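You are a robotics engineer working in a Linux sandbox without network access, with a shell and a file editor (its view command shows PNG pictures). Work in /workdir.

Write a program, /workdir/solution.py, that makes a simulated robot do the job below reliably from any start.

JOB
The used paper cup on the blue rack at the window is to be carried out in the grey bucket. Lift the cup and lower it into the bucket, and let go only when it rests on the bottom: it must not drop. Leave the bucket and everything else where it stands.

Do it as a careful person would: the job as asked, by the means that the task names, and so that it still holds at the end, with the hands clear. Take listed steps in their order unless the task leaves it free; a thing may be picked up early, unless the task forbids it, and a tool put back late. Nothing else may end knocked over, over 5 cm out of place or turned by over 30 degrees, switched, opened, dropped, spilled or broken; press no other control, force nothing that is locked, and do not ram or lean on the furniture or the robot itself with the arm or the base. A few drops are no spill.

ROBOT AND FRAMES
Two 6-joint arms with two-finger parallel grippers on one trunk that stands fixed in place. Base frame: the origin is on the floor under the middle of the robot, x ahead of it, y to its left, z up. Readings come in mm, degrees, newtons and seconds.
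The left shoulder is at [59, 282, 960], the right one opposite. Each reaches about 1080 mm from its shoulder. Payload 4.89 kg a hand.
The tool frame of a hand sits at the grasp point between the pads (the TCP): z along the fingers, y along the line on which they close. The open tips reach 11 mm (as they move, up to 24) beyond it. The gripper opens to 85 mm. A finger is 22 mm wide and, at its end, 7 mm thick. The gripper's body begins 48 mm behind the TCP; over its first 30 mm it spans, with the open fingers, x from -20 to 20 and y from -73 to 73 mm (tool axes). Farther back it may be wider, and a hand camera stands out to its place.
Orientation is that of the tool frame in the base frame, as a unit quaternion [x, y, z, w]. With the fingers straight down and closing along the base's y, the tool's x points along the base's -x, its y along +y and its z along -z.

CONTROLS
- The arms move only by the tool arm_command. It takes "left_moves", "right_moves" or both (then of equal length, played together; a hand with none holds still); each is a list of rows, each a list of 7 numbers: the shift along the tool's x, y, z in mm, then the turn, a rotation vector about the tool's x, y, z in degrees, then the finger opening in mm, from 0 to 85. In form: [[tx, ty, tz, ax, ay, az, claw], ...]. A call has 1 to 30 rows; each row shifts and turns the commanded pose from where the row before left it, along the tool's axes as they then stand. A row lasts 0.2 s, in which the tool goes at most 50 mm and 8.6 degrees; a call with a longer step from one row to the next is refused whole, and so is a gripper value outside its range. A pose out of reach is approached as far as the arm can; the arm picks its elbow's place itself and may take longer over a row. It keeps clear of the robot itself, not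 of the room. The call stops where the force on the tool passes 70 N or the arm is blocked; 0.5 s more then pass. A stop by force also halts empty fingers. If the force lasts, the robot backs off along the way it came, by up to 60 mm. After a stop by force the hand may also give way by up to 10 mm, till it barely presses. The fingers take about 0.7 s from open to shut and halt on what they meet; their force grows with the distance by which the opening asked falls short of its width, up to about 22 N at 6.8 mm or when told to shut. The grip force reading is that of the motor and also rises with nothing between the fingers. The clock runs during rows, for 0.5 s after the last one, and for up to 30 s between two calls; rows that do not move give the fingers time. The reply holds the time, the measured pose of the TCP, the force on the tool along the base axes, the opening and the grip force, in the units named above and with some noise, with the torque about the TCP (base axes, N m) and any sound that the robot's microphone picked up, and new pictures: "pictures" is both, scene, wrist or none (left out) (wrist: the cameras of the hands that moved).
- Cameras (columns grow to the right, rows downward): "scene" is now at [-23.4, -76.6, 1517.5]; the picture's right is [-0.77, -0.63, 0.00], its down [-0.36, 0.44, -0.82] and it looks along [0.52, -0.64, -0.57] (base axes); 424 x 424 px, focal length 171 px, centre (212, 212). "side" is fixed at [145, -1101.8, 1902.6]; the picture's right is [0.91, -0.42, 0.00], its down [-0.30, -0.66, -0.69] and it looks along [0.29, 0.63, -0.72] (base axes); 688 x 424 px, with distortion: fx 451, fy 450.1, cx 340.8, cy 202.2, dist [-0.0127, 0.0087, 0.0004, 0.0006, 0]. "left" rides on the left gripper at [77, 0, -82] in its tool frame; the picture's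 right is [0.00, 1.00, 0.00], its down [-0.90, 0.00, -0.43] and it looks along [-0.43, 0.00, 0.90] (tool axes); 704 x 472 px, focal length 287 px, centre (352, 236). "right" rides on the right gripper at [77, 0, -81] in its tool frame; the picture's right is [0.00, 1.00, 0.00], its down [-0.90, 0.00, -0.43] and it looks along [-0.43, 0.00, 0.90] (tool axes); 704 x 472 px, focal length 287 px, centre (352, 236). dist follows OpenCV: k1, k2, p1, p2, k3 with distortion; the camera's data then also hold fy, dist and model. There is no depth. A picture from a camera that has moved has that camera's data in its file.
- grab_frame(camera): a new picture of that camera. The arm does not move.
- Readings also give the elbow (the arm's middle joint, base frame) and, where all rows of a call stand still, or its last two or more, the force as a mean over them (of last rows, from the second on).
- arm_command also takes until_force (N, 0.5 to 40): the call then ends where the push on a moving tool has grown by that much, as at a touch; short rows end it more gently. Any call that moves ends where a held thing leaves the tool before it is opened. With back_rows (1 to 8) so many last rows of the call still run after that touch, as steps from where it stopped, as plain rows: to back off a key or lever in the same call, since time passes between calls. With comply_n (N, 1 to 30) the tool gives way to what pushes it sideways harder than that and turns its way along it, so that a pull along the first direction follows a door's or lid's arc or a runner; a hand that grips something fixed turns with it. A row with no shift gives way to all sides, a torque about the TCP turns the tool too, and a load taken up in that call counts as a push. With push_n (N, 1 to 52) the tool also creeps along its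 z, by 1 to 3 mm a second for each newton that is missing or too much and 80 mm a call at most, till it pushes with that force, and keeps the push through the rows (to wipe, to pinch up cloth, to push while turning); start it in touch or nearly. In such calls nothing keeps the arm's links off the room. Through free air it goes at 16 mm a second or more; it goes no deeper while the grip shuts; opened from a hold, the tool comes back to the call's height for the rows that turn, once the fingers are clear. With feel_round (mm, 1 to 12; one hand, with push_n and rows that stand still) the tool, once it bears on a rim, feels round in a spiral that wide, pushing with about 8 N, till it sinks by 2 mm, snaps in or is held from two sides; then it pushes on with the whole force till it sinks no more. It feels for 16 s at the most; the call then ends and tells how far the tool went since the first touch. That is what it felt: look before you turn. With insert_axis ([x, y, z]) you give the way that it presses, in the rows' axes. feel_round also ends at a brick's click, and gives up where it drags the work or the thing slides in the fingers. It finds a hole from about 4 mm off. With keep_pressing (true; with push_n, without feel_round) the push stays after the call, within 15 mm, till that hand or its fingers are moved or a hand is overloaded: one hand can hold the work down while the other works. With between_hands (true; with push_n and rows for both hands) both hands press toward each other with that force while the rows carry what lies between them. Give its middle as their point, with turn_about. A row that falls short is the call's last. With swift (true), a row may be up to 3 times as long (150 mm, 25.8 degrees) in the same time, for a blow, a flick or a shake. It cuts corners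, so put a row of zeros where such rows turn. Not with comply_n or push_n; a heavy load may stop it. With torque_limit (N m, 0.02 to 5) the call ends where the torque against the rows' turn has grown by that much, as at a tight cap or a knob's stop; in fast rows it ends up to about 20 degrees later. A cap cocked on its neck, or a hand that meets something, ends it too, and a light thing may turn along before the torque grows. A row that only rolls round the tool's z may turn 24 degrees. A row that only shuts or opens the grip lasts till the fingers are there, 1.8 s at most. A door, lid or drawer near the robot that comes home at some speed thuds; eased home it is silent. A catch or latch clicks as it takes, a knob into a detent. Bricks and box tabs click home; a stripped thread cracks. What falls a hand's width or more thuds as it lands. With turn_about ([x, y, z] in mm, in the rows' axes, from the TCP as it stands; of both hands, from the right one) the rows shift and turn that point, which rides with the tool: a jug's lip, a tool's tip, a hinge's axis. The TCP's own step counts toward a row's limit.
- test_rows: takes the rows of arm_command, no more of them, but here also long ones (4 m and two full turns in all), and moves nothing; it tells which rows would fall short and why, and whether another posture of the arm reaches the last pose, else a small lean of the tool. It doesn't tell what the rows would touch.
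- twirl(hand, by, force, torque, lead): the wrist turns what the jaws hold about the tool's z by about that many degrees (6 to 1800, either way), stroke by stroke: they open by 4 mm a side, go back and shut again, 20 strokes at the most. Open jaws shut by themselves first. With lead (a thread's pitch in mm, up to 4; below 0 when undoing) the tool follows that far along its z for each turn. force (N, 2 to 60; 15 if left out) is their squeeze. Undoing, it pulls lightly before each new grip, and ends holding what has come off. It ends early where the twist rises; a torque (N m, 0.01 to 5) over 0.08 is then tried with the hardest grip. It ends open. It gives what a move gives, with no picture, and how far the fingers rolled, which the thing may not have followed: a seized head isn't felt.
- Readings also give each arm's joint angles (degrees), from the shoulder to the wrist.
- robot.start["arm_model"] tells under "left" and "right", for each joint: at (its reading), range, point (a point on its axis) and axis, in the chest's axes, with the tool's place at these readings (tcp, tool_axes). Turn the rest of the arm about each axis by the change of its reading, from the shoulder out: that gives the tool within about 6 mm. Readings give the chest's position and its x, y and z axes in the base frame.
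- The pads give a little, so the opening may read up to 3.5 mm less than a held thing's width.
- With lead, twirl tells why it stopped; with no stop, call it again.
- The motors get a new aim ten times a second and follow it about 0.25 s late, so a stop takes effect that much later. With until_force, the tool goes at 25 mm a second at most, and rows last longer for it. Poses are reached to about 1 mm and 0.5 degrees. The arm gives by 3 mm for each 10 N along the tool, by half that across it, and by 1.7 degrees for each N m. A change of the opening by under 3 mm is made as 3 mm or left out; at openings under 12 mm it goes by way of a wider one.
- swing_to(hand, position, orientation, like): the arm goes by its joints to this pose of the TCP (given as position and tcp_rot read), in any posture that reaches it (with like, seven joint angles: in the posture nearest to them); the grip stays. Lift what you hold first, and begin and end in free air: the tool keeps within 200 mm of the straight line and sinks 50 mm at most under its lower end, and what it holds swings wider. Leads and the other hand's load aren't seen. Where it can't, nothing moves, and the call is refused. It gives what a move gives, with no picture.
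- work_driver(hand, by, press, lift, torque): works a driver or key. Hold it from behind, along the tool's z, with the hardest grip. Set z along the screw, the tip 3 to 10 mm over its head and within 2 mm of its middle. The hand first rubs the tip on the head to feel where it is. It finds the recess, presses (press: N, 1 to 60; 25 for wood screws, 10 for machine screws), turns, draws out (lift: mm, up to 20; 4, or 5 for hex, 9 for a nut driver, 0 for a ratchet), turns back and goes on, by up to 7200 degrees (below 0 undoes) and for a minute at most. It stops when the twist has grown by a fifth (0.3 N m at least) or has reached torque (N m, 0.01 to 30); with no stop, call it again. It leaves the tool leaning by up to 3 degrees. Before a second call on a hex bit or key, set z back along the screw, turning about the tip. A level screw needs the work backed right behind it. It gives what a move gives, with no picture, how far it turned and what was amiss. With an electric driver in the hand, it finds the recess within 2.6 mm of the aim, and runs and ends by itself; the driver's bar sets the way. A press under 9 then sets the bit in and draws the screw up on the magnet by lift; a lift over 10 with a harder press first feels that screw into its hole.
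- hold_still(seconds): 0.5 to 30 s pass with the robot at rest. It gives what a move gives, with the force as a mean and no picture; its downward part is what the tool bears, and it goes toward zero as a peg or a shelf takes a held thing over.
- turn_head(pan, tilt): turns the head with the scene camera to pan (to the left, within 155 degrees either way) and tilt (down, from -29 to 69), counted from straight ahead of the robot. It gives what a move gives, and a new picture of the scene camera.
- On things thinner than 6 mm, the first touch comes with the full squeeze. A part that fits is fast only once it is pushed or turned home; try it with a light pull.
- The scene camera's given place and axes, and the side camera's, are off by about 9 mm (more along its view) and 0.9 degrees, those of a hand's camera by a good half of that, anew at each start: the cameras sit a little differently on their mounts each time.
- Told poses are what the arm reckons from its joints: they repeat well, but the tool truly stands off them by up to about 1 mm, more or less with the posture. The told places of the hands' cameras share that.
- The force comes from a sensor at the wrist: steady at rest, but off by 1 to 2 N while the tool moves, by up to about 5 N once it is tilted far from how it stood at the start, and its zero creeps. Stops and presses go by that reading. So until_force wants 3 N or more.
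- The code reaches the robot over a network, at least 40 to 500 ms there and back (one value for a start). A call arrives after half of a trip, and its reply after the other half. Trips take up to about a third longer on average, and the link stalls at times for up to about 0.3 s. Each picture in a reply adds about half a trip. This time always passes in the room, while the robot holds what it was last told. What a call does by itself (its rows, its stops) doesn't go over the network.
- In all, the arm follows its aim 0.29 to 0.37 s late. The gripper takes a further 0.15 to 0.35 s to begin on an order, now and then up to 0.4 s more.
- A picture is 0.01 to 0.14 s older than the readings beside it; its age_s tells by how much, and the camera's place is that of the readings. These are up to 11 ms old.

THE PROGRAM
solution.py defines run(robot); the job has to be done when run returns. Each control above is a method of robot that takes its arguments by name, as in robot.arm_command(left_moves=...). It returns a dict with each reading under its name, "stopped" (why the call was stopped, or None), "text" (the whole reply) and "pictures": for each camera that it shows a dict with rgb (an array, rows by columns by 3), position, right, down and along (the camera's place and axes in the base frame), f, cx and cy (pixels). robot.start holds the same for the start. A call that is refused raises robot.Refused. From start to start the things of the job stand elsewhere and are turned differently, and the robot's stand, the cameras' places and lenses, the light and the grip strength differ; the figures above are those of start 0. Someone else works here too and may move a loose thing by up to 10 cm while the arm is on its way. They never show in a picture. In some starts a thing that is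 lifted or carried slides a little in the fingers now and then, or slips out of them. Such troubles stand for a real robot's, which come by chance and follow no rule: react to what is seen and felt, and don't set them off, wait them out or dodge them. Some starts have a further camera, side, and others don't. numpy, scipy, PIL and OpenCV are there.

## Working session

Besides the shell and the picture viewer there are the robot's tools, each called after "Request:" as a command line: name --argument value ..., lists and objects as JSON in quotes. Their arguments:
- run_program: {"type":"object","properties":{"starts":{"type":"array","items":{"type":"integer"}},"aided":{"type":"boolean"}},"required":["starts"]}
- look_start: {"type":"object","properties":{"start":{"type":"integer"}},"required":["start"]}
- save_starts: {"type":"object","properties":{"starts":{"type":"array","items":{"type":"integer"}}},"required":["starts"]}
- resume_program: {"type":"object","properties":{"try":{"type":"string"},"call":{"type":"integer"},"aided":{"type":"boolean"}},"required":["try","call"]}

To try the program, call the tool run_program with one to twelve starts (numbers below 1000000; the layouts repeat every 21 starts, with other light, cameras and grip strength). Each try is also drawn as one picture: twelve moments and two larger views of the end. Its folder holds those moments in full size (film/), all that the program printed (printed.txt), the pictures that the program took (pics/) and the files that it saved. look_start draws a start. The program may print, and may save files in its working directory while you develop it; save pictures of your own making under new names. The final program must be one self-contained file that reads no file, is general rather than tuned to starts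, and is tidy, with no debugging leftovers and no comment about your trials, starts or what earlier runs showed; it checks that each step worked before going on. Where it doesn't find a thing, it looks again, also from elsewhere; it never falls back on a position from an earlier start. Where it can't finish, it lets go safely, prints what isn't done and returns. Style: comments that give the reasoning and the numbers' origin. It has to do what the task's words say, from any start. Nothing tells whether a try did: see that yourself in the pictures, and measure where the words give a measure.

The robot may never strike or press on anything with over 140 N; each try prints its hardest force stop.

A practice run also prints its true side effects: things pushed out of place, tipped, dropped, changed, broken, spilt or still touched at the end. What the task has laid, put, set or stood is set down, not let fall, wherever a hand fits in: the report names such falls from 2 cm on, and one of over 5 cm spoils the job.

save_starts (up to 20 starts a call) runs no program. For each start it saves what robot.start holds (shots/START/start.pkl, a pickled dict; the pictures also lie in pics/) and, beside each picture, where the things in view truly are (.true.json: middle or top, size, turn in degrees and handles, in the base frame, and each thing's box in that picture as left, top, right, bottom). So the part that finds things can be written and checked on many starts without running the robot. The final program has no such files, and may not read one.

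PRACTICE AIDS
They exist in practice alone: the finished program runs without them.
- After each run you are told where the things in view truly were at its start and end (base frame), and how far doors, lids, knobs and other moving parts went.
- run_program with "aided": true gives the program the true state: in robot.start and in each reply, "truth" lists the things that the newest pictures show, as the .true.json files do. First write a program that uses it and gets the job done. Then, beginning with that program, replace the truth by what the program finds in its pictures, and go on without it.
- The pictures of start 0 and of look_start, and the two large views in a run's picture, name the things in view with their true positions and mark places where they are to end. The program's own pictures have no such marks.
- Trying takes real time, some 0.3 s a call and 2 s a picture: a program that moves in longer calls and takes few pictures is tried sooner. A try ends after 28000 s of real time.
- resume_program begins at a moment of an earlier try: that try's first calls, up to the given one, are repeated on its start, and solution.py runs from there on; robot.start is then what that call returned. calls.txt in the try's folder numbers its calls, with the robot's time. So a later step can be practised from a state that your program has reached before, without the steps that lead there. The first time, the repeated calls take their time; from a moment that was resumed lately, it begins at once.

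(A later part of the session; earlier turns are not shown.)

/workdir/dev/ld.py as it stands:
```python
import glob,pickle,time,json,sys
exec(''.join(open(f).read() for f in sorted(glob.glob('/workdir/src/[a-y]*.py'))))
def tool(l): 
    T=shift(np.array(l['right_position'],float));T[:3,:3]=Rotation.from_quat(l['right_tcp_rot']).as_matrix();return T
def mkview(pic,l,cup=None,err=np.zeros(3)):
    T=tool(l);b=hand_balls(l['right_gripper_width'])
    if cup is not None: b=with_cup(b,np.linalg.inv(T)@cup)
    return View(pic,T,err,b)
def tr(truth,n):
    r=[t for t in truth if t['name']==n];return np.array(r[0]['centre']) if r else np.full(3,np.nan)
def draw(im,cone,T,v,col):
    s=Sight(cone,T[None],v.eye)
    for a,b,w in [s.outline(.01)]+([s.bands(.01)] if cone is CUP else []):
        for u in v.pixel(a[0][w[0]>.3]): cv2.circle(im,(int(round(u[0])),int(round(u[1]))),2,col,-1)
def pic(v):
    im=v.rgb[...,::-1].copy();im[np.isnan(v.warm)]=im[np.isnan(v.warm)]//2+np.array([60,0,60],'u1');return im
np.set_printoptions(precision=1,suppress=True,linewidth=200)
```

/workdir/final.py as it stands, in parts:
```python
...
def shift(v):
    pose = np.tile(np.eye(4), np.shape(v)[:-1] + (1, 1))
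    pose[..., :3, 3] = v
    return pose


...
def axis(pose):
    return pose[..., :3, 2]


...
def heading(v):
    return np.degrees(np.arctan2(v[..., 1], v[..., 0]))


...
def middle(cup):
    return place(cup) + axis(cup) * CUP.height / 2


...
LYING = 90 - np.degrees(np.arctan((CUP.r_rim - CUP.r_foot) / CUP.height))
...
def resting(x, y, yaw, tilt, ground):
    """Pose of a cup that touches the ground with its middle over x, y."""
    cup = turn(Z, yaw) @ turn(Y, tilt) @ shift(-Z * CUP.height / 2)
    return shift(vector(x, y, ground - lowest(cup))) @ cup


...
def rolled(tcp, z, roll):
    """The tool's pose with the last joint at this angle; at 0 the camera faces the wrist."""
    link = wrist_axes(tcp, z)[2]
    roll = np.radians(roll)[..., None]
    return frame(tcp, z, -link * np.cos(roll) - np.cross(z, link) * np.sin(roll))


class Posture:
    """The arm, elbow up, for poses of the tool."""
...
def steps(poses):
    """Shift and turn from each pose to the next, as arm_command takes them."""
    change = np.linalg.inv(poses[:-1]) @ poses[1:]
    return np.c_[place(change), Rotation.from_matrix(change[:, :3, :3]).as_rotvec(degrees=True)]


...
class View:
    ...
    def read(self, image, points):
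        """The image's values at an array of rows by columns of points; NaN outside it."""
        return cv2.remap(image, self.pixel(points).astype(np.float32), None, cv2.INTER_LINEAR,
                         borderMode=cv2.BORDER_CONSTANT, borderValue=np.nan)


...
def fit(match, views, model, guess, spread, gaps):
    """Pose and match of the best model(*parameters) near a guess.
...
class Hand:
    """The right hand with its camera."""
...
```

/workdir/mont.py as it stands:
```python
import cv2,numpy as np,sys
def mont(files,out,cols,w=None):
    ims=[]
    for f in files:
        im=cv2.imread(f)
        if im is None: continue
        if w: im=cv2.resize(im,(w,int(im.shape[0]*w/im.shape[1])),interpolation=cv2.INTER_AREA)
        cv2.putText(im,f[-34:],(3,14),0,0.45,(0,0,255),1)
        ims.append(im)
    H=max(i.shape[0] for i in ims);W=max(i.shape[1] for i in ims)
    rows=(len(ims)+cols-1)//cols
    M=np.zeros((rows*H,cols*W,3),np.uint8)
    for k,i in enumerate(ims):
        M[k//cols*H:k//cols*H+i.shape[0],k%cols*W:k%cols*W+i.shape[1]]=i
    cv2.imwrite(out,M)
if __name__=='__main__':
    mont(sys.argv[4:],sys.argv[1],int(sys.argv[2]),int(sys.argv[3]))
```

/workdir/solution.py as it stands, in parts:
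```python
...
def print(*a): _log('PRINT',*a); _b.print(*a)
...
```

```bash
cd /workdir && cut -c1-260 runs/010_start1/log.txt; head -75 runs/010_start0/log.txt | cut -c1-260
```

```text
  #1 4.1 do>park_left_arm>f 0 [320.6, -217.7, 1425.6] F [-0.3, 0.2, -0.3] w 85.1 0.1 q [14, -9, 0, 52, 43, 90, 14] 
  #2 6.0 move>command>f 5 [276.4, -142.7, 1488.4] F [0.2, 0.9, -0.9] w 85.1 0.0 q [48, -8, 0, 50, 56, 116, 60] 
  #3 pic shoot_row>shoot>f [('paper cup', [593.0, -9.0, 1036.0], 0), ('bucket', [691.0, -230.0, 1102.0], 0)]
  #4 8.0 move>command>f 3 [293.1, -84.5, 1488.5] F [0.7, 0.7, -1.3] w 85.1 0.0 q [52, 0, 0, 42, 54, 118, 66] 
  #5 pic shoot_row>shoot>f [('paper cup', [593.0, -9.0, 1036.0], 0), ('bucket', [691.0, -230.0, 1102.0], 0)]
  #6 9.8 move>command>f 2 [310.7, -26.5, 1487.4] F [0.4, 1.0, -1.1] w 85.1 0.0 q [55, 11, 0, 29, 50, 118, 69] 
  #7 pic shoot_row>shoot>f [('paper cup', [593.0, -9.0, 1036.0], 0), ('bucket', [691.0, -230.0, 1102.0], 0)]
    find_mount_error (array([ 3.4, -3.3,  7.3]), 0.95) 0.2s
    rack_height 965.9 0.0s
    find_bucket [ 682.8 -231.9 1031.9] t0 h0 0.71 | [ 649.7 -213.7 1031.9] t0 h0 0.38 | [ 397.8 -144.7 1031.9] t0 h0 0.18
    find_cup [ 584.9  -12.5 1031.9] t0 h0 0.83 | [ 621.    -8.2 1031.9] t180 h0 0.38 | [ 615.5   -8.9 1001. ] t84 h7 0.28
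  #8 15.1 move>command>f 9 [518.8, -89.1, 1363.6] F [0.1, 1.2, -0.1] w 85.1 0.1 q [23, 8, 0, 51, 72, 92, 10] 
  #9 pic shoot_row>shoot>f [('paper cup', [593.0, -9.0, 1036.0], 0), ('bucket', [691.0, -230.0, 1102.0], 0)]
  #10 17.1 move>command>f 3 [504.6, -31.4, 1362.9] F [0.5, -0.2, -0.7] w 85.1 0.0 q [30, 13, 0, 46, 71, 94, 16] 
  #11 pic shoot_row>shoot>f [('paper cup', [593.0, -9.0, 1036.0], 0), ('bucket', [691.0, -230.0, 1102.0], 0)]
  #12 19.1 move>command>f 3 [492.2, 28.4, 1363.4] F [0.4, 0.8, -0.2] w 85.1 0.1 q [36, 19, 0, 38, 69, 95, 22] 
  #13 pic shoot_row>shoot>f [('paper cup', [593.0, -9.0, 1036.0], 0), ('bucket', [691.0, -230.0, 1102.0], 0)]
    rack_height 965.2 0.0s
    find_cup [ 589.   -12.4 1031.2] t0 h0 0.89 | [ 608.4   -8.  1031.2] t180 h0 0.37 | [ 605.    -7.1 1000.3] t84 h13 0.24
    refit_bucket [ 686.4 -233.5  965.2] 0.1s
    plan_pick hold 0.0 z [ 11.8  -3.2 -99.3] x [-25.9 -96.6   0. ] at [ 553.3   -2.8 1089.2] roll -45 cost 133 in [  0.    0.  123.2] out [ -6.4  -3.7 297.1] 0.1s
  #14 24.1 move>command>f 10 [544.7, -0.9, 1281.9] F [-0.1, 0.1, -0.1] w 43.6 0.0 q [31, 21, 0, 45, 71, 95, -44] 
  #15 26.6 move>command>f 7 [545.6, -0.1, 1174.1] F [0.2, -0.3, 0.0] w 43.6 0.1 q [31, 16, 0, 68, 90, 95, -45] 
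  #16 28.2 move>command>f 1 [544.8, -0.5, 1158.8] F [-0.3, 0.4, 0.1] w 43.6 0.0 q [31, 16, 0, 70, 91, 95, -44] 
  #17 pic take>shoot>f [('paper cup', [593.0, -9.0, 1036.0], 0), ('bucket', [691.0, -230.0, 1102.0], 0)]
    find_cup [ 592.5  -10.7 1031.2] t0 h0 0.96 | [ 592.5  -10.7 1031.2] t0 h0 0.96
  #18 29.9 move>command>f 1 [548.2, 0.7, 1159.0] F [-0.6, 0.4, -0.1] w 43.6 0.1 q [31, 17, 0, 70, 91, 95, -44] 
  #19 pic take>shoot>f [('paper cup', [593.0, -9.0, 1036.0], 0), ('bucket', [691.0, -230.0, 1102.0], 0)]
    find_cup [ 592.5  -11.  1031.2] t0 h0 0.96 | [ 592.5  -11.  1031.2] t0 h0 0.96
  #20 32.8 move>command>f 2 [553.1, -0.2, 1123.7] F [0.4, 0.4, -0.5] w 43.6 0.0 q [30, 17, 0, 75, 97, 95, -45] 
  #21 pic take>shoot>f [('paper cup', [593.0, -9.0, 1036.0], 0), ('bucket', [691.0, -230.0, 1102.0], 0)]
    find_cup [ 592.4  -10.6 1031.2] t0 h0 0.97 | [ 592.4  -10.6 1031.2] t0 h0 0.97
  #22 35.6 move>command>f 2 [556.6, -1.2, 1088.6] F [0.3, 0.8, 0.2] w 43.6 0.0 q [30, 18, 0, 79, 101, 95, -45] 
  #23 pic take>shoot>f [('paper cup', [593.0, -9.0, 1036.0], 0), ('bucket', [691.0, -230.0, 1102.0], 0)]
    find_cup [ 592.2  -10.2 1031.2] t0 h0 0.97 | [ 592.7   -9.8 1031.2] t0 h0 0.96
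  #24 37.9 grip>command>f 1 [556.5, -1.2, 1089.1] F [0.4, 1.1, 0.7] w 5.9 42.2 q [30, 18, 0, 78, 101, 95, -45] 
  #25 41.8 move>command>f 4 [556.9, -0.7, 1163.7] F [0.2, 0.7, -1.0] w 5.9 41.9 q [30, 18, 0, 68, 90, 95, -45] 
  #26 pic take>shoot>f [('paper cup', [593.0, -10.0, 1111.0], 1), ('bucket', [691.0, -230.0, 1102.0], 0)]
    find_held_cup [ 592.6  -12.1 1108. ] t1 h-52 0.98 | [ 592.6  -12.1 1108. ] t1 h-52 0.98
    find_held_cup (array([ 1.7, -0.9, -2.3]), 0.8) 0.1s
  #27 45.7 move>command>f 12 [551.2, -5.7, 1386.4] F [0.2, 0.6, -1.0] w 5.9 42.0 q [30, 27, 0, 21, 60, 95, -45] 
    plan_descent z [  0.  -12.2 -99.3] roll 8 at [ 716.4 -226.5 1093.2] cup [ 30. -30.  70.] tilt 0 cost [0. 0. 0. 0. 0. 0. 0. 0. 0.] 0.1s
  #28 49.0 move>command>f 11 [697.7, -228.8, 1388.6] F [-0.3, 1.0, -0.8] w 5.9 42.1 q [8, 26, 0, 25, 68, 97, 8] 
  #29 pic lower_into_bucket>shoot>f [('paper cup', [715.0, -264.0, 1337.0], 19), ('bucket', [691.0, -230.0, 1102.0], 0)]
    find_held_cup [ 714.4 -263.9 1331.7] t18 h-171 0.78 | [ 714.4 -263.9 1331.7] t18 h-171 0.78
    find_held_cup (array([ 1.3, -0.5, -0.1]), 0.5) 0.1s
    find_bottom [ 688.6 -230.4 1031.2] t0 h0 0.88 | [ 663.7 -225.2 1031.2] t0 h0 0.37 | [ 731.  -218.6 1031.2] t0 h0 0.29
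  #30 61.2 move>command>f 15 [719.7, -223.2, 1130.7] F [-0.1, -0.2, -0.2] w 5.9 42.4 q [8, 27, 0, 58, 84, 97, 8] 
  #31 pic lower_into_bucket>shoot>f [('paper cup', [720.0, -260.0, 1077.0], 1), ('bucket', [691.0, -230.0, 1102.0], 0)]
    find_held_cup [ 718.1 -260.1 1074.9] t1 h162 0.82 | [ 718.1 -260.1 1074.9] t1 h162 0.82
    find_held_cup (array([ 1.7, -0.5, -2.3]), 0.8) 0.1s
  #32 63.0 set_down>lift_force>f 0 [719.7, -223.2, 1130.7] F [0.1, -0.2, -0.4] w 5.9 41.9 q [8, 27, 0, 58, 84, 97, 8] 
  #33 68.0 set_down>command>f 28 [719.3, -223.7, 1093.4] F [-0.2, -0.1, 0.8] w 5.9 42.1 q [8, 27, 0, 64, 90, 97, 8] stopped in row 21 (right hand): the force on the tool changed by as much as was asked; the commanded pose now lies on the row's line, as far alo
  #34 69.2 set_down>command>f 1 [719.4, -223.5, 1093.3] F [-0.2, 0.4, 2.5] w 5.9 42.0 q [8, 27, 0, 64, 90, 97, 8] 
  #35 70.5 set_down>lift_force>f 0 [719.4, -223.5, 1093.3] F [0.2, 0.5, 2.8] w 5.9 41.7 q [8, 27, 0, 64, 90, 97, 8] 
  #36 72.2 grip>command>f 1 [719.1, -223.5, 1092.4] F [-0.1, -0.1, 0.1] w 43.9 0.1 q [8, 27, 0, 64, 90, 97, 8] 
  #37 76.4 move>command>f 16 [700.9, -225.5, 1388.2] F [0.5, 0.6, -0.8] w 43.9 0.0 q [8, 27, 0, 24, 68, 97, 8] 
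  #38 pic do>shoot>f [('paper cup', [721.0, -260.0, 1040.0], 0), ('bucket', [691.0, -230.0, 1102.0], 0)]
    find_cup [ 716.4 -262.3 1035.2] t0 h0 0.61 | [ 675.4 -200.4 1035.2] t0 h0 0.22 | [ 765.9 -267.3 1004.3] t84 h-118 0.16
PRINT The cup rests on the bottom of the bucket.
  #1 4.0 do>park_left_arm>f 0 [250.3, -296.7, 1426.0] F [-0.1, -0.3, 0.3] w 85.3 0.0 q [-3, -21, 0, 59, 37, 90, -3] 
  #2 7.4 move>command>f 12 [145.9, -274.2, 1488.2] F [-0.2, 0.7, 1.1] w 85.3 0.1 q [54, -13, 0, 44, 22, 119, 107] 
  #3 pic shoot_row>shoot>f [('paper cup', [448.0, -416.0, 1005.0], 84), ('bucket', [441.0, -686.0, 1102.0], 0)]
  #4 9.1 move>command>f 3 [193.3, -236.3, 1488.5] F [-1.0, 0.5, 0.9] w 85.3 0.0 q [50, -9, 0, 42, 27, 119, 103] 
  #5 pic shoot_row>shoot>f [('paper cup', [448.0, -416.0, 1005.0], 84), ('bucket', [441.0, -686.0, 1102.0], 0)]
  #6 10.5 move>command>f 2 [239.5, -198.6, 1488.8] F [-0.9, 0.5, 1.2] w 85.3 0.1 q [48, -2, 0, 37, 30, 120, 100] 
  #7 pic shoot_row>shoot>f [('paper cup', [448.0, -416.0, 1005.0], 84), ('bucket', [441.0, -686.0, 1102.0], 0)]
    find_mount_error (array([ 1.6, -2.8,  1. ]), 0.86) 0.2s
    rack_height 961.4 0.0s
    find_bucket [ 437.9 -682.7 1027.4] t0 h0 0.69 | [ 425.4 -641.2 1027.4] t0 h0 0.31 | [-118.7 -724.5 1027.4] t0 h0 0.30
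    find_cup [ 449.8 -415.6  996.4] t84 h-71 0.79 | [ 463.9 -455.9  996.4] t84 h110 0.48 | [ 457.1 -443.2 1027.4] t180 h0 0.27
  #8 15.5 move>command>f 11 [349.7, -436.8, 1326.9] F [-0.2, 1.1, 1.3] w 85.3 0.1 q [-33, -32, 0, 88, 69, 88, -8] 
  #9 pic shoot_row>shoot>f [('paper cup', [448.0, -416.0, 1005.0], 84), ('bucket', [441.0, -686.0, 1102.0], 0)]
  #10 17.2 move>command>f 3 [375.4, -381.9, 1327.0] F [0.5, -0.1, 0.1] w 85.3 0.1 q [-16, -27, 0, 86, 72, 92, 8] 
  #11 pic shoot_row>shoot>f [('paper cup', [448.0, -416.0, 1005.0], 84), ('bucket', [441.0, -686.0, 1102.0], 0)]
  #12 18.6 move>command>f 2 [400.0, -326.8, 1328.1] F [0.8, 0.2, 1.2] w 85.3 0.1 q [-4, -22, 0, 83, 74, 94, 20] 
  #13 pic shoot_row>shoot>f [('paper cup', [448.0, -416.0, 1005.0], 84), ('bucket', [441.0, -686.0, 1102.0], 0)]
    rack_height 964.8 0.0s
    find_cup [ 446.6 -414.5  999.9] t84 h-71 0.87 | [ 464.6 -454.5  999.9] t84 h118 0.44 | [ 430.3 -380.6 1030.8] t0 h0 0.26
    refit_bucket [ 434.3 -682.9  964.8] 0.1s
    plan_pick hold 59.0 z [ 42.4 -79.2 -43.8] x [ -5.4 -50.5  86.1] at [ 432.9 -375.1  995.6] roll -93 cost 2386 in [  0.   0. 263.] out [-45.    0.  300.4] 0.2s
  #14 25.5 move>command>f 22 [403.7, -319.6, 1289.4] F [-0.8, 0.4, 2.3] w 82.3 0.1 q [30, -19, 0, 103, 81, 154, -70] 
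  #15 29.1 move>command>f 14 [402.7, -320.7, 1058.8] F [-0.5, 0.5, 2.6] w 81.9 0.1 q [30, -11, 0, 133, 119, 154, -70] 
  #16 31.3 move>command>f 2 [403.0, -319.6, 1026.7] F [-0.7, 0.8, 2.0] w 81.9 0.1 q [30, -7, 0, 135, 124, 154, -69] 
  #17 pic take>shoot>f [('paper cup', [448.0, -416.0, 1005.0], 84), ('bucket', [441.0, -686.0, 1102.0], 0)]
    find_cup [ 451.2 -425.7  999.9] t84 h-72 0.83 | [ 457.5 -448.7  999.9] t84 h7 0.32
  #18 32.9 move>command>f 1 [409.1, -329.4, 1025.8] F [-0.9, 0.6, 2.2] w 81.9 0.1 q [28, -7, 0, 136, 127, 154, -71] 
  #19 pic take>shoot>f [('paper cup', [448.0, -416.0, 1005.0], 84), ('bucket', [441.0, -686.0, 1102.0], 0)]
    find_cup [ 451.5 -425.4  999.9] t84 h-71 0.81 | [ 448.7 -443.7  999.9] t84 h2 0.26
  #20 35.1 move>command>f 2 [421.0, -351.6, 1014.2] F [-0.8, 0.8, 2.2] w 81.9 0.1 q [24, -5, 0, 139, 143, 154, -82] 
PRINT Setback: the arm fell short of its aim.
  #21 39.4 move>command>f 17 [408.5, -329.4, 1289.8] F [-1.1, 0.3, 1.4] w 82.3 0.1 q [28, -19, 0, 103, 82, 154, -71] 
  #22 45.0 move>command>f 24 [146.7, -274.8, 1488.4] F [-0.5, 0.6, 1.4] w 85.3 0.0 q [54, -13, 0, 44, 22, 119, 106] 
  #23 pic shoot_row>shoot>f [('paper cup', [448.0, -416.0, 1005.0], 84), ('bucket', [441.0, -686.0, 1102.0], 0)]
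  #24 46.4 move>command>f 2 [193.0, -236.9, 1488.6] F [-0.6, 0.4, 0.6] w 85.3 0.1 q [50, -8, 0, 41, 26, 119, 103] 
  #25 pic shoot_row>shoot>f [('paper cup', [448.0, -416.0, 1005.0], 84), ('bucket', [441.0, -686.0, 1102.0], 0)]
  #26 48.1 move>command>f 3 [239.9, -198.5, 1488.0] F [-0.5, 0.5, 1.5] w 85.3 0.0 q [48, -3, 0, 38, 30, 120, 100] 
  #27 pic shoot_row>shoot>f [('paper cup', [448.0, -416.0, 1005.0], 84), ('bucket', [441.0, -686.0, 1102.0], 0)]
    find_mount_error (array([ 1.5, -2.8,  1. ]), 0.86) 0.1s
    rack_height 957.6 0.0s
    find_bucket [ 439.5 -688.8 1023.6] t0 h0 0.65 | [-121.1 -731.2 1023.6] t0 h0 0.30 | [ 424.4 -638.7 1023.6] t0 h0 0.28
    find_cup [ 451.9 -417.5  992.7] t84 h-71 0.78 | [ 467.7 -457.8  992.7] t84 h112 0.48 | [ 488.3 -485.7 1023.6] t180 h0 0.26
  #28 53.0 move>command>f 11 [352.0, -438.0, 1323.9] F [-0.1, 0.6, 0.6] w 85.3 0.0 q [-33, -32, 0, 88, 69, 88, -8] 
  #29 pic shoot_row>shoot>f [('paper cup', [448.0, -416.0, 1005.0], 84), ('bucket', [441.0, -686.0, 1102.0], 0)]
  #30 54.6 move>command>f 3 [377.9, -382.9, 1323.6] F [-0.7, 0.2, 1.2] w 85.3 0.1 q [-16, -27, 0, 87, 72, 92, 8] 
  #31 pic shoot_row>shoot>f [('paper cup', [448.0, -416.0, 1005.0], 84), ('bucket', [441.0, -686.0, 1102.0], 0)]
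  #32 56.1 move>command>f 2 [402.4, -329.7, 1323.6] F [-0.4, 0.6, 0.3] w 85.3 0.1 q [-4, -22, 0, 84, 74, 94, 20] 
  #33 pic shoot_row>shoot>f [('paper cup', [448.0, -416.0, 1005.0], 84), ('bucket', [441.0, -686.0, 1102.0], 0)]
    rack_height 965.9 0.0s
    find_cup [ 446.  -413.8 1001. ] t84 h-71 0.88 | [ 468.3 -366.7 1001. ] t84 h20 0.31 | [ 430.8 -380.4 1031.9] t0 h0 0.26
    refit_bucket [ 434.6 -681.1  965.9] 0.1s
    plan_pick hold 59.0 z [ 42.2 -79.4 -43.8] x [ -5.6 -50.5  86.1] at [ 432.4 -374.3  996.7] roll -92 cost 2231 in [  0.   0. 263.] out [  0.    0.  300.4] 0.2s
  #34 62.9 move>command>f 22 [403.6, -318.6, 1291.4] F [-1.3, 1.1, 2.6] w 82.3 0.0 q [30, -18, 0, 102, 80, 154, -69] 
  #35 66.6 move>command>f 14 [403.3, -317.6, 1059.6] F [-0.9, 0.4, 1.7] w 82.3 0.0 q [30, -10, 0, 132, 118, 154, -69] 
  #36 68.7 move>command>f 2 [402.9, -318.6, 1027.4] F [-0.7, 0.5, 2.0] w 82.3 0.0 q [30, -7, 0, 135, 124, 154, -69] 
  #37 pic take>shoot>f [('paper cup', [448.0, -416.0, 1005.0], 84), ('bucket', [441.0, -686.0, 1102.0], 0)]
    find_cup [ 450.5 -424.7 1001. ] t84 h-72 0.85 | [ 455.8 -447.1 1001. ] t84 h7 0.31
  #38 70.3 move>command>f 1 [408.8, -328.9, 1027.5] F [-1.2, 1.4, 1.6] w 82.3 0.0 q [28, -7, 0, 135, 125, 154, -70] 
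  #39 pic take>shoot>f [('paper cup', [448.0, -416.0, 1005.0], 84), ('bucket', [441.0, -686.0, 1102.0], 0)]
    find_cup [ 450.3 -424.  1001. ] t84 h-72 0.86 | [ 447.5 -443.3 1001. ] t84 h3 0.25
  #40 72.8 move>command>f 2 [422.8, -355.5, 1012.4] F [-0.8, 0.5, 2.1] w 82.3 0.0 q [23, -4, 0, 140, 144, 154, -82] 
  #41 pic take>shoot>f [('paper cup', [448.0, -416.0, 1005.0], 84), ('bucket', [441.0, -686.0, 1102.0], 0)]
    find_cup [ 450.4 -422.3 1001. ] t84 h-72 0.86 | [ 472.8 -383.6 1001. ] t84 h11 0.42
  #42 74.1 move>command>f 2 [422.9, -355.5, 1012.5] F [-0.7, 0.7, 1.9] w 82.3 0.1 q [23, -4, 0, 140, 144, 154, -82] 
PRINT Setback: the arm fell short of its aim.
  #43 78.5 move>command>f 18 [408.3, -329.8, 1290.6] F [-1.1, 0.9, 1.1] w 82.3 0.1 q [28, -19, 0, 103, 83, 154, -72] 
  #44 84.2 move>command>f 24 [145.5, -273.8, 1488.2] F [-0.1, 1.3, 0.4] w 85.3 0.0 q [54, -13, 0, 44, 22, 119, 107] 
  #45 pic shoot_row>shoot>f [('paper cup', [448.0, -416.0, 1005.0], 84), ('bucket', [441.0, -686.0, 1102.0], 0)]
  #46 85.8 move>command>f 3 [193.7, -236.7, 1488.2] F [-1.0, 0.6, 1.3] w 85.3 0.0 q [50, -8, 0, 42, 27, 119, 102] 
  #47 pic shoot_row>shoot>f [('paper cup', [448.0, -416.0, 1005.0], 84), ('bucket', [441.0, -686.0, 1102.0], 0)]
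  #48 87.2 move>command>f 2 [239.6, -199.0, 1488.6] F [-1.3, 0.8, 1.4] w 85.3 0.0 q [48, -3, 0, 37, 30, 120, 101] 
  #49 pic shoot_row>shoot>f [('paper cup', [448.0, -416.0, 1005.0], 84), ('bucket', [441.0, -686.0, 1102.0], 0)]
    find_mount_error (array([ 1.7, -2.9,  1.1]), 0.86) 0.1s
    rack_height 957.4 0.0s
    find_bucket [ 439.4 -688.9 1023.4] t0 h0 0.66 | [-122.  -729.1 1023.4] t0 h0 0.32 | [ 426.3 -640.2 1023.4] t0 h0 0.28
```

View /workdir/runs/010_start1/film.png

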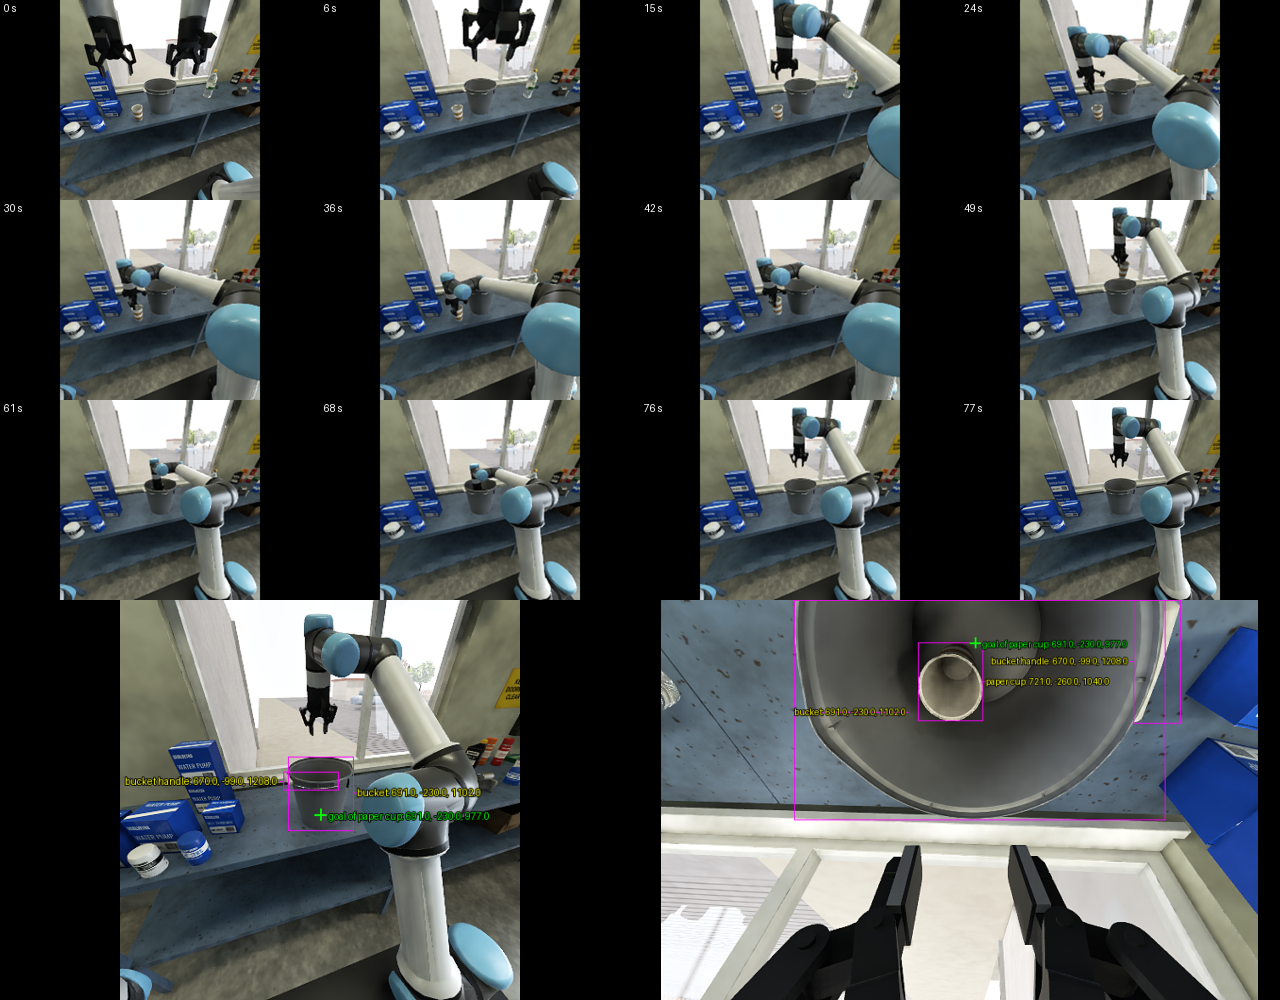

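```bash
cd /workdir && cat final.py > solution.py && cat >> solution.py <<'E'
def run(robot):
    h=Hand(robot);T=h.pose;out=open('log.txt','w')
    for pitch in(0,20,40,70):
      for q5 in(148,152,156,162):
        for roll in(-80,0):
            left=Posture(T).left;e=np.cross(left,Z);last=Posture(T).last+Z*150
            z=np.cos(np.radians(q5))*left+np.sin(np.radians(q5))*(np.sin(np.radians(pitch))*e-np.cos(np.radians(pitch))*Z)
            G=rolled(last+242*z,z,roll)
            rows=np.c_[steps(np.array([T,shift(Z*150)@T,G])),[82,82]].tolist()
            r=robot.test_rows(right_moves=rows)
            out.write(f'{pitch} {q5} {roll} {r["text"][:300]!r} {list(r.keys())}\n')
    out.close()
E
cat > /tmp/t5.py <<'E'
exec(open('/workdir/dev/ld.py').read())
for f,err in(('runs/010_start0',[1.6,-2.8,1]),('runs/010_start1',[3.4,-3.3,7.3])):
    st,calls=pickle.load(open(f+'/rec.pkl','rb'));last=st
    for i,(n,k,r) in enumerate(calls[:42]):
        if n!='grab_frame': last=r;continue
        if last['right_position'][2]>1400 or last['right_gripper_width']<10 or (i>30 and 'start1' in f): continue
        c=tr(r['truth'],'paper cup');v=mkview(r['pictures']['right'],last,None,np.array(err))
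        tilt=LYING if c[2]<1020 else 0
        C,m=fit(cup_match,[v],lambda x,y,z,yaw:resting(x,y,yaw,tilt,z),[c[0]+4,c[1]-4,965,-71],(5,5,5,3),(5,3,2,1.2))
        print(i+1,last['right_position'],middle(C)-c,heading(axis(C)).round(1),round(m,2),r['pictures']['right']['age_s'],np.linalg.inv(tool(last))@np.r_[v.eye-tool(last)[:3,:3]@err,1])
E
python3 /tmp/t5.py
```

```text
9 [349.7, -436.8, 1326.9] [-4.9  3.7  1.9] -70.7 0.69 0.073 [ 77.5  -0.1 -80.3   1. ]
11 [375.4, -381.9, 1327.0] [-4.3  4.1 -0.2] -70.7 0.69 0.09 [ 77.4   0.1 -80.7   1. ]
13 [400.0, -326.8, 1328.1] [-3.4  3.7 -1.6] -70.7 0.66 0.098 [ 77.4   0.2 -80.5   1. ]
17 [403.0, -319.6, 1026.7] [ 0.5 -5.4 -1.5] -71.7 0.65 0.097 [ 75.9   0.4 -81.6   1. ]
19 [409.1, -329.4, 1025.8] [ 0.7 -5.  -1.6] -71.8 0.64 0.084 [ 76.3   0.3 -81.4   1. ]
29 [352.0, -438.0, 1323.9] [-4.9  3.4  1.6] -70.5 0.7 0.071 [ 77.3  -0.3 -80.6   1. ]
31 [377.9, -382.9, 1323.6] [-4.1  3.9 -0.2] -71.1 0.69 0.068 [ 77.2  -0.  -80.7   1. ]
33 [402.4, -329.7, 1323.6] [-3.6  3.7 -0.3] -70.8 0.67 0.075 [ 77.5   0.2 -80.7   1. ]
37 [402.9, -318.6, 1027.4] [ 0.6 -6.5 -0.7] -71.6 0.67 0.078 [ 76.1   0.3 -81.5   1. ]
39 [408.8, -328.9, 1027.5] [ 0.2 -4.9 -1.6] -71.8 0.65 0.079 [ 76.1   0.4 -81.3   1. ]
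41 [422.8, -355.5, 1012.4] [ 1.3 -5.6 -0.8] -71.6 0.7 0.073 [ 76.1   0.4 -81.    1. ]
9 [518.8, -89.1, 1363.6] [-5.6 -4.9 -0.1] 0.0 0.77 0.03 [ 77.    0.3 -80.9   1. ]
11 [504.6, -31.4, 1362.9] [-7.3 -4.3  2.9] 0.0 0.75 0.024 [ 76.9   0.4 -81.1   1. ]
13 [492.2, 28.4, 1363.4] [-7.4 -3.   3.3] 0.0 0.73 0.019 [ 77.1  -0.3 -80.7   1. ]
17 [544.8, -0.5, 1158.8] [-1.2 -3.  -0.5] 0.0 0.91 0.029 [ 76.6  -0.1 -81.    1. ]
19 [548.2, 0.7, 1159.0] [-1.4 -3.1 -0.5] 0.0 0.92 0.022 [ 76.9   0.1 -80.7   1. ]
21 [553.1, -0.2, 1123.7] [-1.1 -2.5 -1.2] 0.0 0.91 0.039 [ 76.8   0.1 -81.1   1. ]
23 [556.6, -1.2, 1088.6] [-0.9 -1.8 -2.2] 0.0 0.89 0.018 [ 76.7  -0.  -81.3   1. ]
```

Request:
resume_program --try "010_start0" --call 18

```text
start 0: the program ran to its end; ended at 37 s after 32 calls; force stops 0; side effects: none; picture: runs/011_start0/film.png
truly, at the start (base frame, mm): paper cup middle [448.0, -416.0, 1005.0], turned 21.0 degrees; bucket middle [441.0, -686.0, 1102.0], turned 61.0 degrees; oil filter middle [706.0, -15.0, 1018.0], turned -135.0 degrees
truly, at the end (base frame, mm): paper cup middle [448.0, -416.0, 1005.0], turned 21.0 degrees; bucket middle [441.0, -686.0, 1102.0], turned 61.0 degrees; oil filter middle [508.0, -242.0, 1024.0], turned -135.0 degrees; belt tensioner box middle [563.0, -413.0, 1030.0], turned -147.0 degrees; oil filter middle [601.0, -134.0, 1018.0], turned -135.0 degrees; water pump box middle [676.0, -243.0, 1055.0], turned -147.0 degrees; water pump box middle [762.0, -496.0, 1055.0], turned -147.0 degrees; oil filter middle [706.0, -15.0, 1018.0], turned -135.0 degrees; water pump box middle [762.0, -496.0, 1225.0], turned -138.0 degrees; water pump box middle [788.0, -102.0, 1055.0], turned -147.0 degrees
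truly, parts that move: bucket handle turns from 93 (shut) to -93 (open) degrees: 93 at the start, 93 to 93 on the way, 93 at the end
```

```bash
cd /workdir && cut -c1-330 runs/011_start0/log.txt; sed -n 1,5p runs/011_start0/calls.txt | cut -c1-200
```

```text
0 148 -80 'every row is in reach' ['stopped', 'text', 'every row is in reach', 'pictures']
0 148 0 'every row is in reach' ['stopped', 'text', 'every row is in reach', 'pictures']
0 152 -80 'every row is in reach' ['stopped', 'text', 'every row is in reach', 'pictures']
0 152 0 'every row is in reach' ['stopped', 'text', 'every row is in reach', 'pictures']
0 156 -80 'every row is in reach' ['stopped', 'text', 'every row is in reach', 'pictures']
0 156 0 'every row is in reach' ['stopped', 'text', 'every row is in reach', 'pictures']
0 162 -80 "right hand would fall short: row 2 (row 2: the arm would meet the robot's body; short by 15.0 mm and 5.0 degrees; no clear posture reaches the last pose from here; it does with the tool turned by [-9.0, -1.0, -12.0] degrees about the base axes)" ['stopped', 'text', 'right hand would fall short', 'pictures']
0 162 0 'every row is in reach' ['stopped', 'text', 'every row is in reach', 'pictures']
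20 148 -80 'every row is in reach' ['stopped', 'text', 'every row is in reach', 'pictures']
20 148 0 'every row is in reach' ['stopped', 'text', 'every row is in reach', 'pictures']
20 152 -80 'every row is in reach' ['stopped', 'text', 'every row is in reach', 'pictures']
20 152 0 'every row is in reach' ['stopped', 'text', 'every row is in reach', 'pictures']
20 156 -80 "right hand would fall short: row 2 (row 2: the arm would meet the robot's body; short by 6.0 mm and 2.0 degrees; no clear posture reaches the last pose from here; it does with the tool turned by [-6.0, 2.0, -13.0] degrees about the base axes)" ['stopped', 'text', 'right hand would fall short', 'pictures']
20 156 0 'every row is in reach' ['stopped', 'text', 'every row is in reach', 'pictures']
20 162 -80 "right hand would fall short: row 2 (row 2: the arm would meet the robot's body; short by 23.0 mm and 8.0 degrees; no clear posture reaches the last pose from here; it does with the tool turned by [-5.0, 1.0, -14.0] degrees about the base axes)" ['stopped', 'text', 'right hand would fall short', 'pictures']
20 162 0 'every row is in reach' ['stopped', 'text', 'every row is in reach', 'pictures']
40 148 -80 'every row is in reach' ['stopped', 'text', 'every row is in reach', 'pictures']
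40 148 0 'every row is in reach' ['stopped', 'text', 'every row is in reach', 'pictures']
40 152 -80 'every row is in reach' ['stopped', 'text', 'every row is in reach', 'pictures']
40 152 0 'every row is in reach' ['stopped', 'text', 'every row is in reach', 'pictures']
40 156 -80 "right hand would fall short: row 2 (row 2: the arm would meet the robot's body; short by 17.0 mm and 8.0 degrees; no clear posture reaches the last pose from here; it does with the tool turned by [-2.0, 5.0, -14.0] degrees about the base axes)" ['stopped', 'text', 'right hand would fall short', 'pictures']
40 156 0 'every row is in reach' ['stopped', 'text', 'every row is in reach', 'pictures']
40 162 -80 "right hand would fall short: row 2 (row 2: the arm would meet the robot's body; short by 35.0 mm and 17.0 degrees; no clear posture reaches the last pose from here; it does with the tool turned by [-1.0, 4.0, -14.0] degrees about the base axes)" ['stopped', 'text', 'right hand would fall short', 'pictures']
40 162 0 'every row is in reach' ['stopped', 'text', 'every row is in reach', 'pictures']
70 148 -80 'every row is in reach' ['stopped', 'text', 'every row is in reach', 'pictures']
70 148 0 'every row is in reach' ['stopped', 'text', 'every row is in reach', 'pictures']
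70 152 -80 'every row is in reach' ['stopped', 'text', 'every row is in reach', 'pictures']
70 152 0 'every row is in reach' ['stopped', 'text', 'every row is in reach', 'pictures']
70 156 -80 'every row is in reach' ['stopped', 'text', 'every row is in reach', 'pictures']
70 156 0 'every row is in reach' ['stopped', 'text', 'every row is in reach', 'pictures']
70 162 -80 "right hand would fall short: row 2 (row 2: the arm would meet the robot's body; short by 53.0 mm and 31.0 degrees; no clear posture reaches the last pose from here; it does with the tool turned by [5.0, 7.0, -12.0] degrees about the base axes)" ['stopped', 'text', 'right hand would fall short', 'pictures']
70 162 0 'every row is in reach' ['stopped', 'text', 'every row is in reach', 'pictures']
1 4.0 s arm_command
2 7.4 s arm_command
3 7.6 s grab_frame
4 9.1 s arm_command
5 9.2 s grab_frame
```

```bash
cd /workdir && ls runs/010_start0/film; python3 mont.py /tmp/a.jpg 2 900 runs/010_start0/pics/017_right.png runs/010_start0/pics/041_right.png runs/011_start0/film.png
```

```text
00_0s.png
01_26s.png
02_45s.png
03_63s.png
04_84s.png
05_108s.png
06_137s.png
07_161s.png
08_197s.png
09_220s.png
10_269s.png
11_304s.png[ WARN:0@0.009] global loadsave.cpp:275 findDecoder imread_('runs/010_start0/pics/017_right.png'): can't open/read file: check file path/integrity
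[ WARN:0@0.009] global loadsave.cpp:275 findDecoder imread_('runs/010_start0/pics/041_right.png'): can't open/read file: check file path/integrity
```

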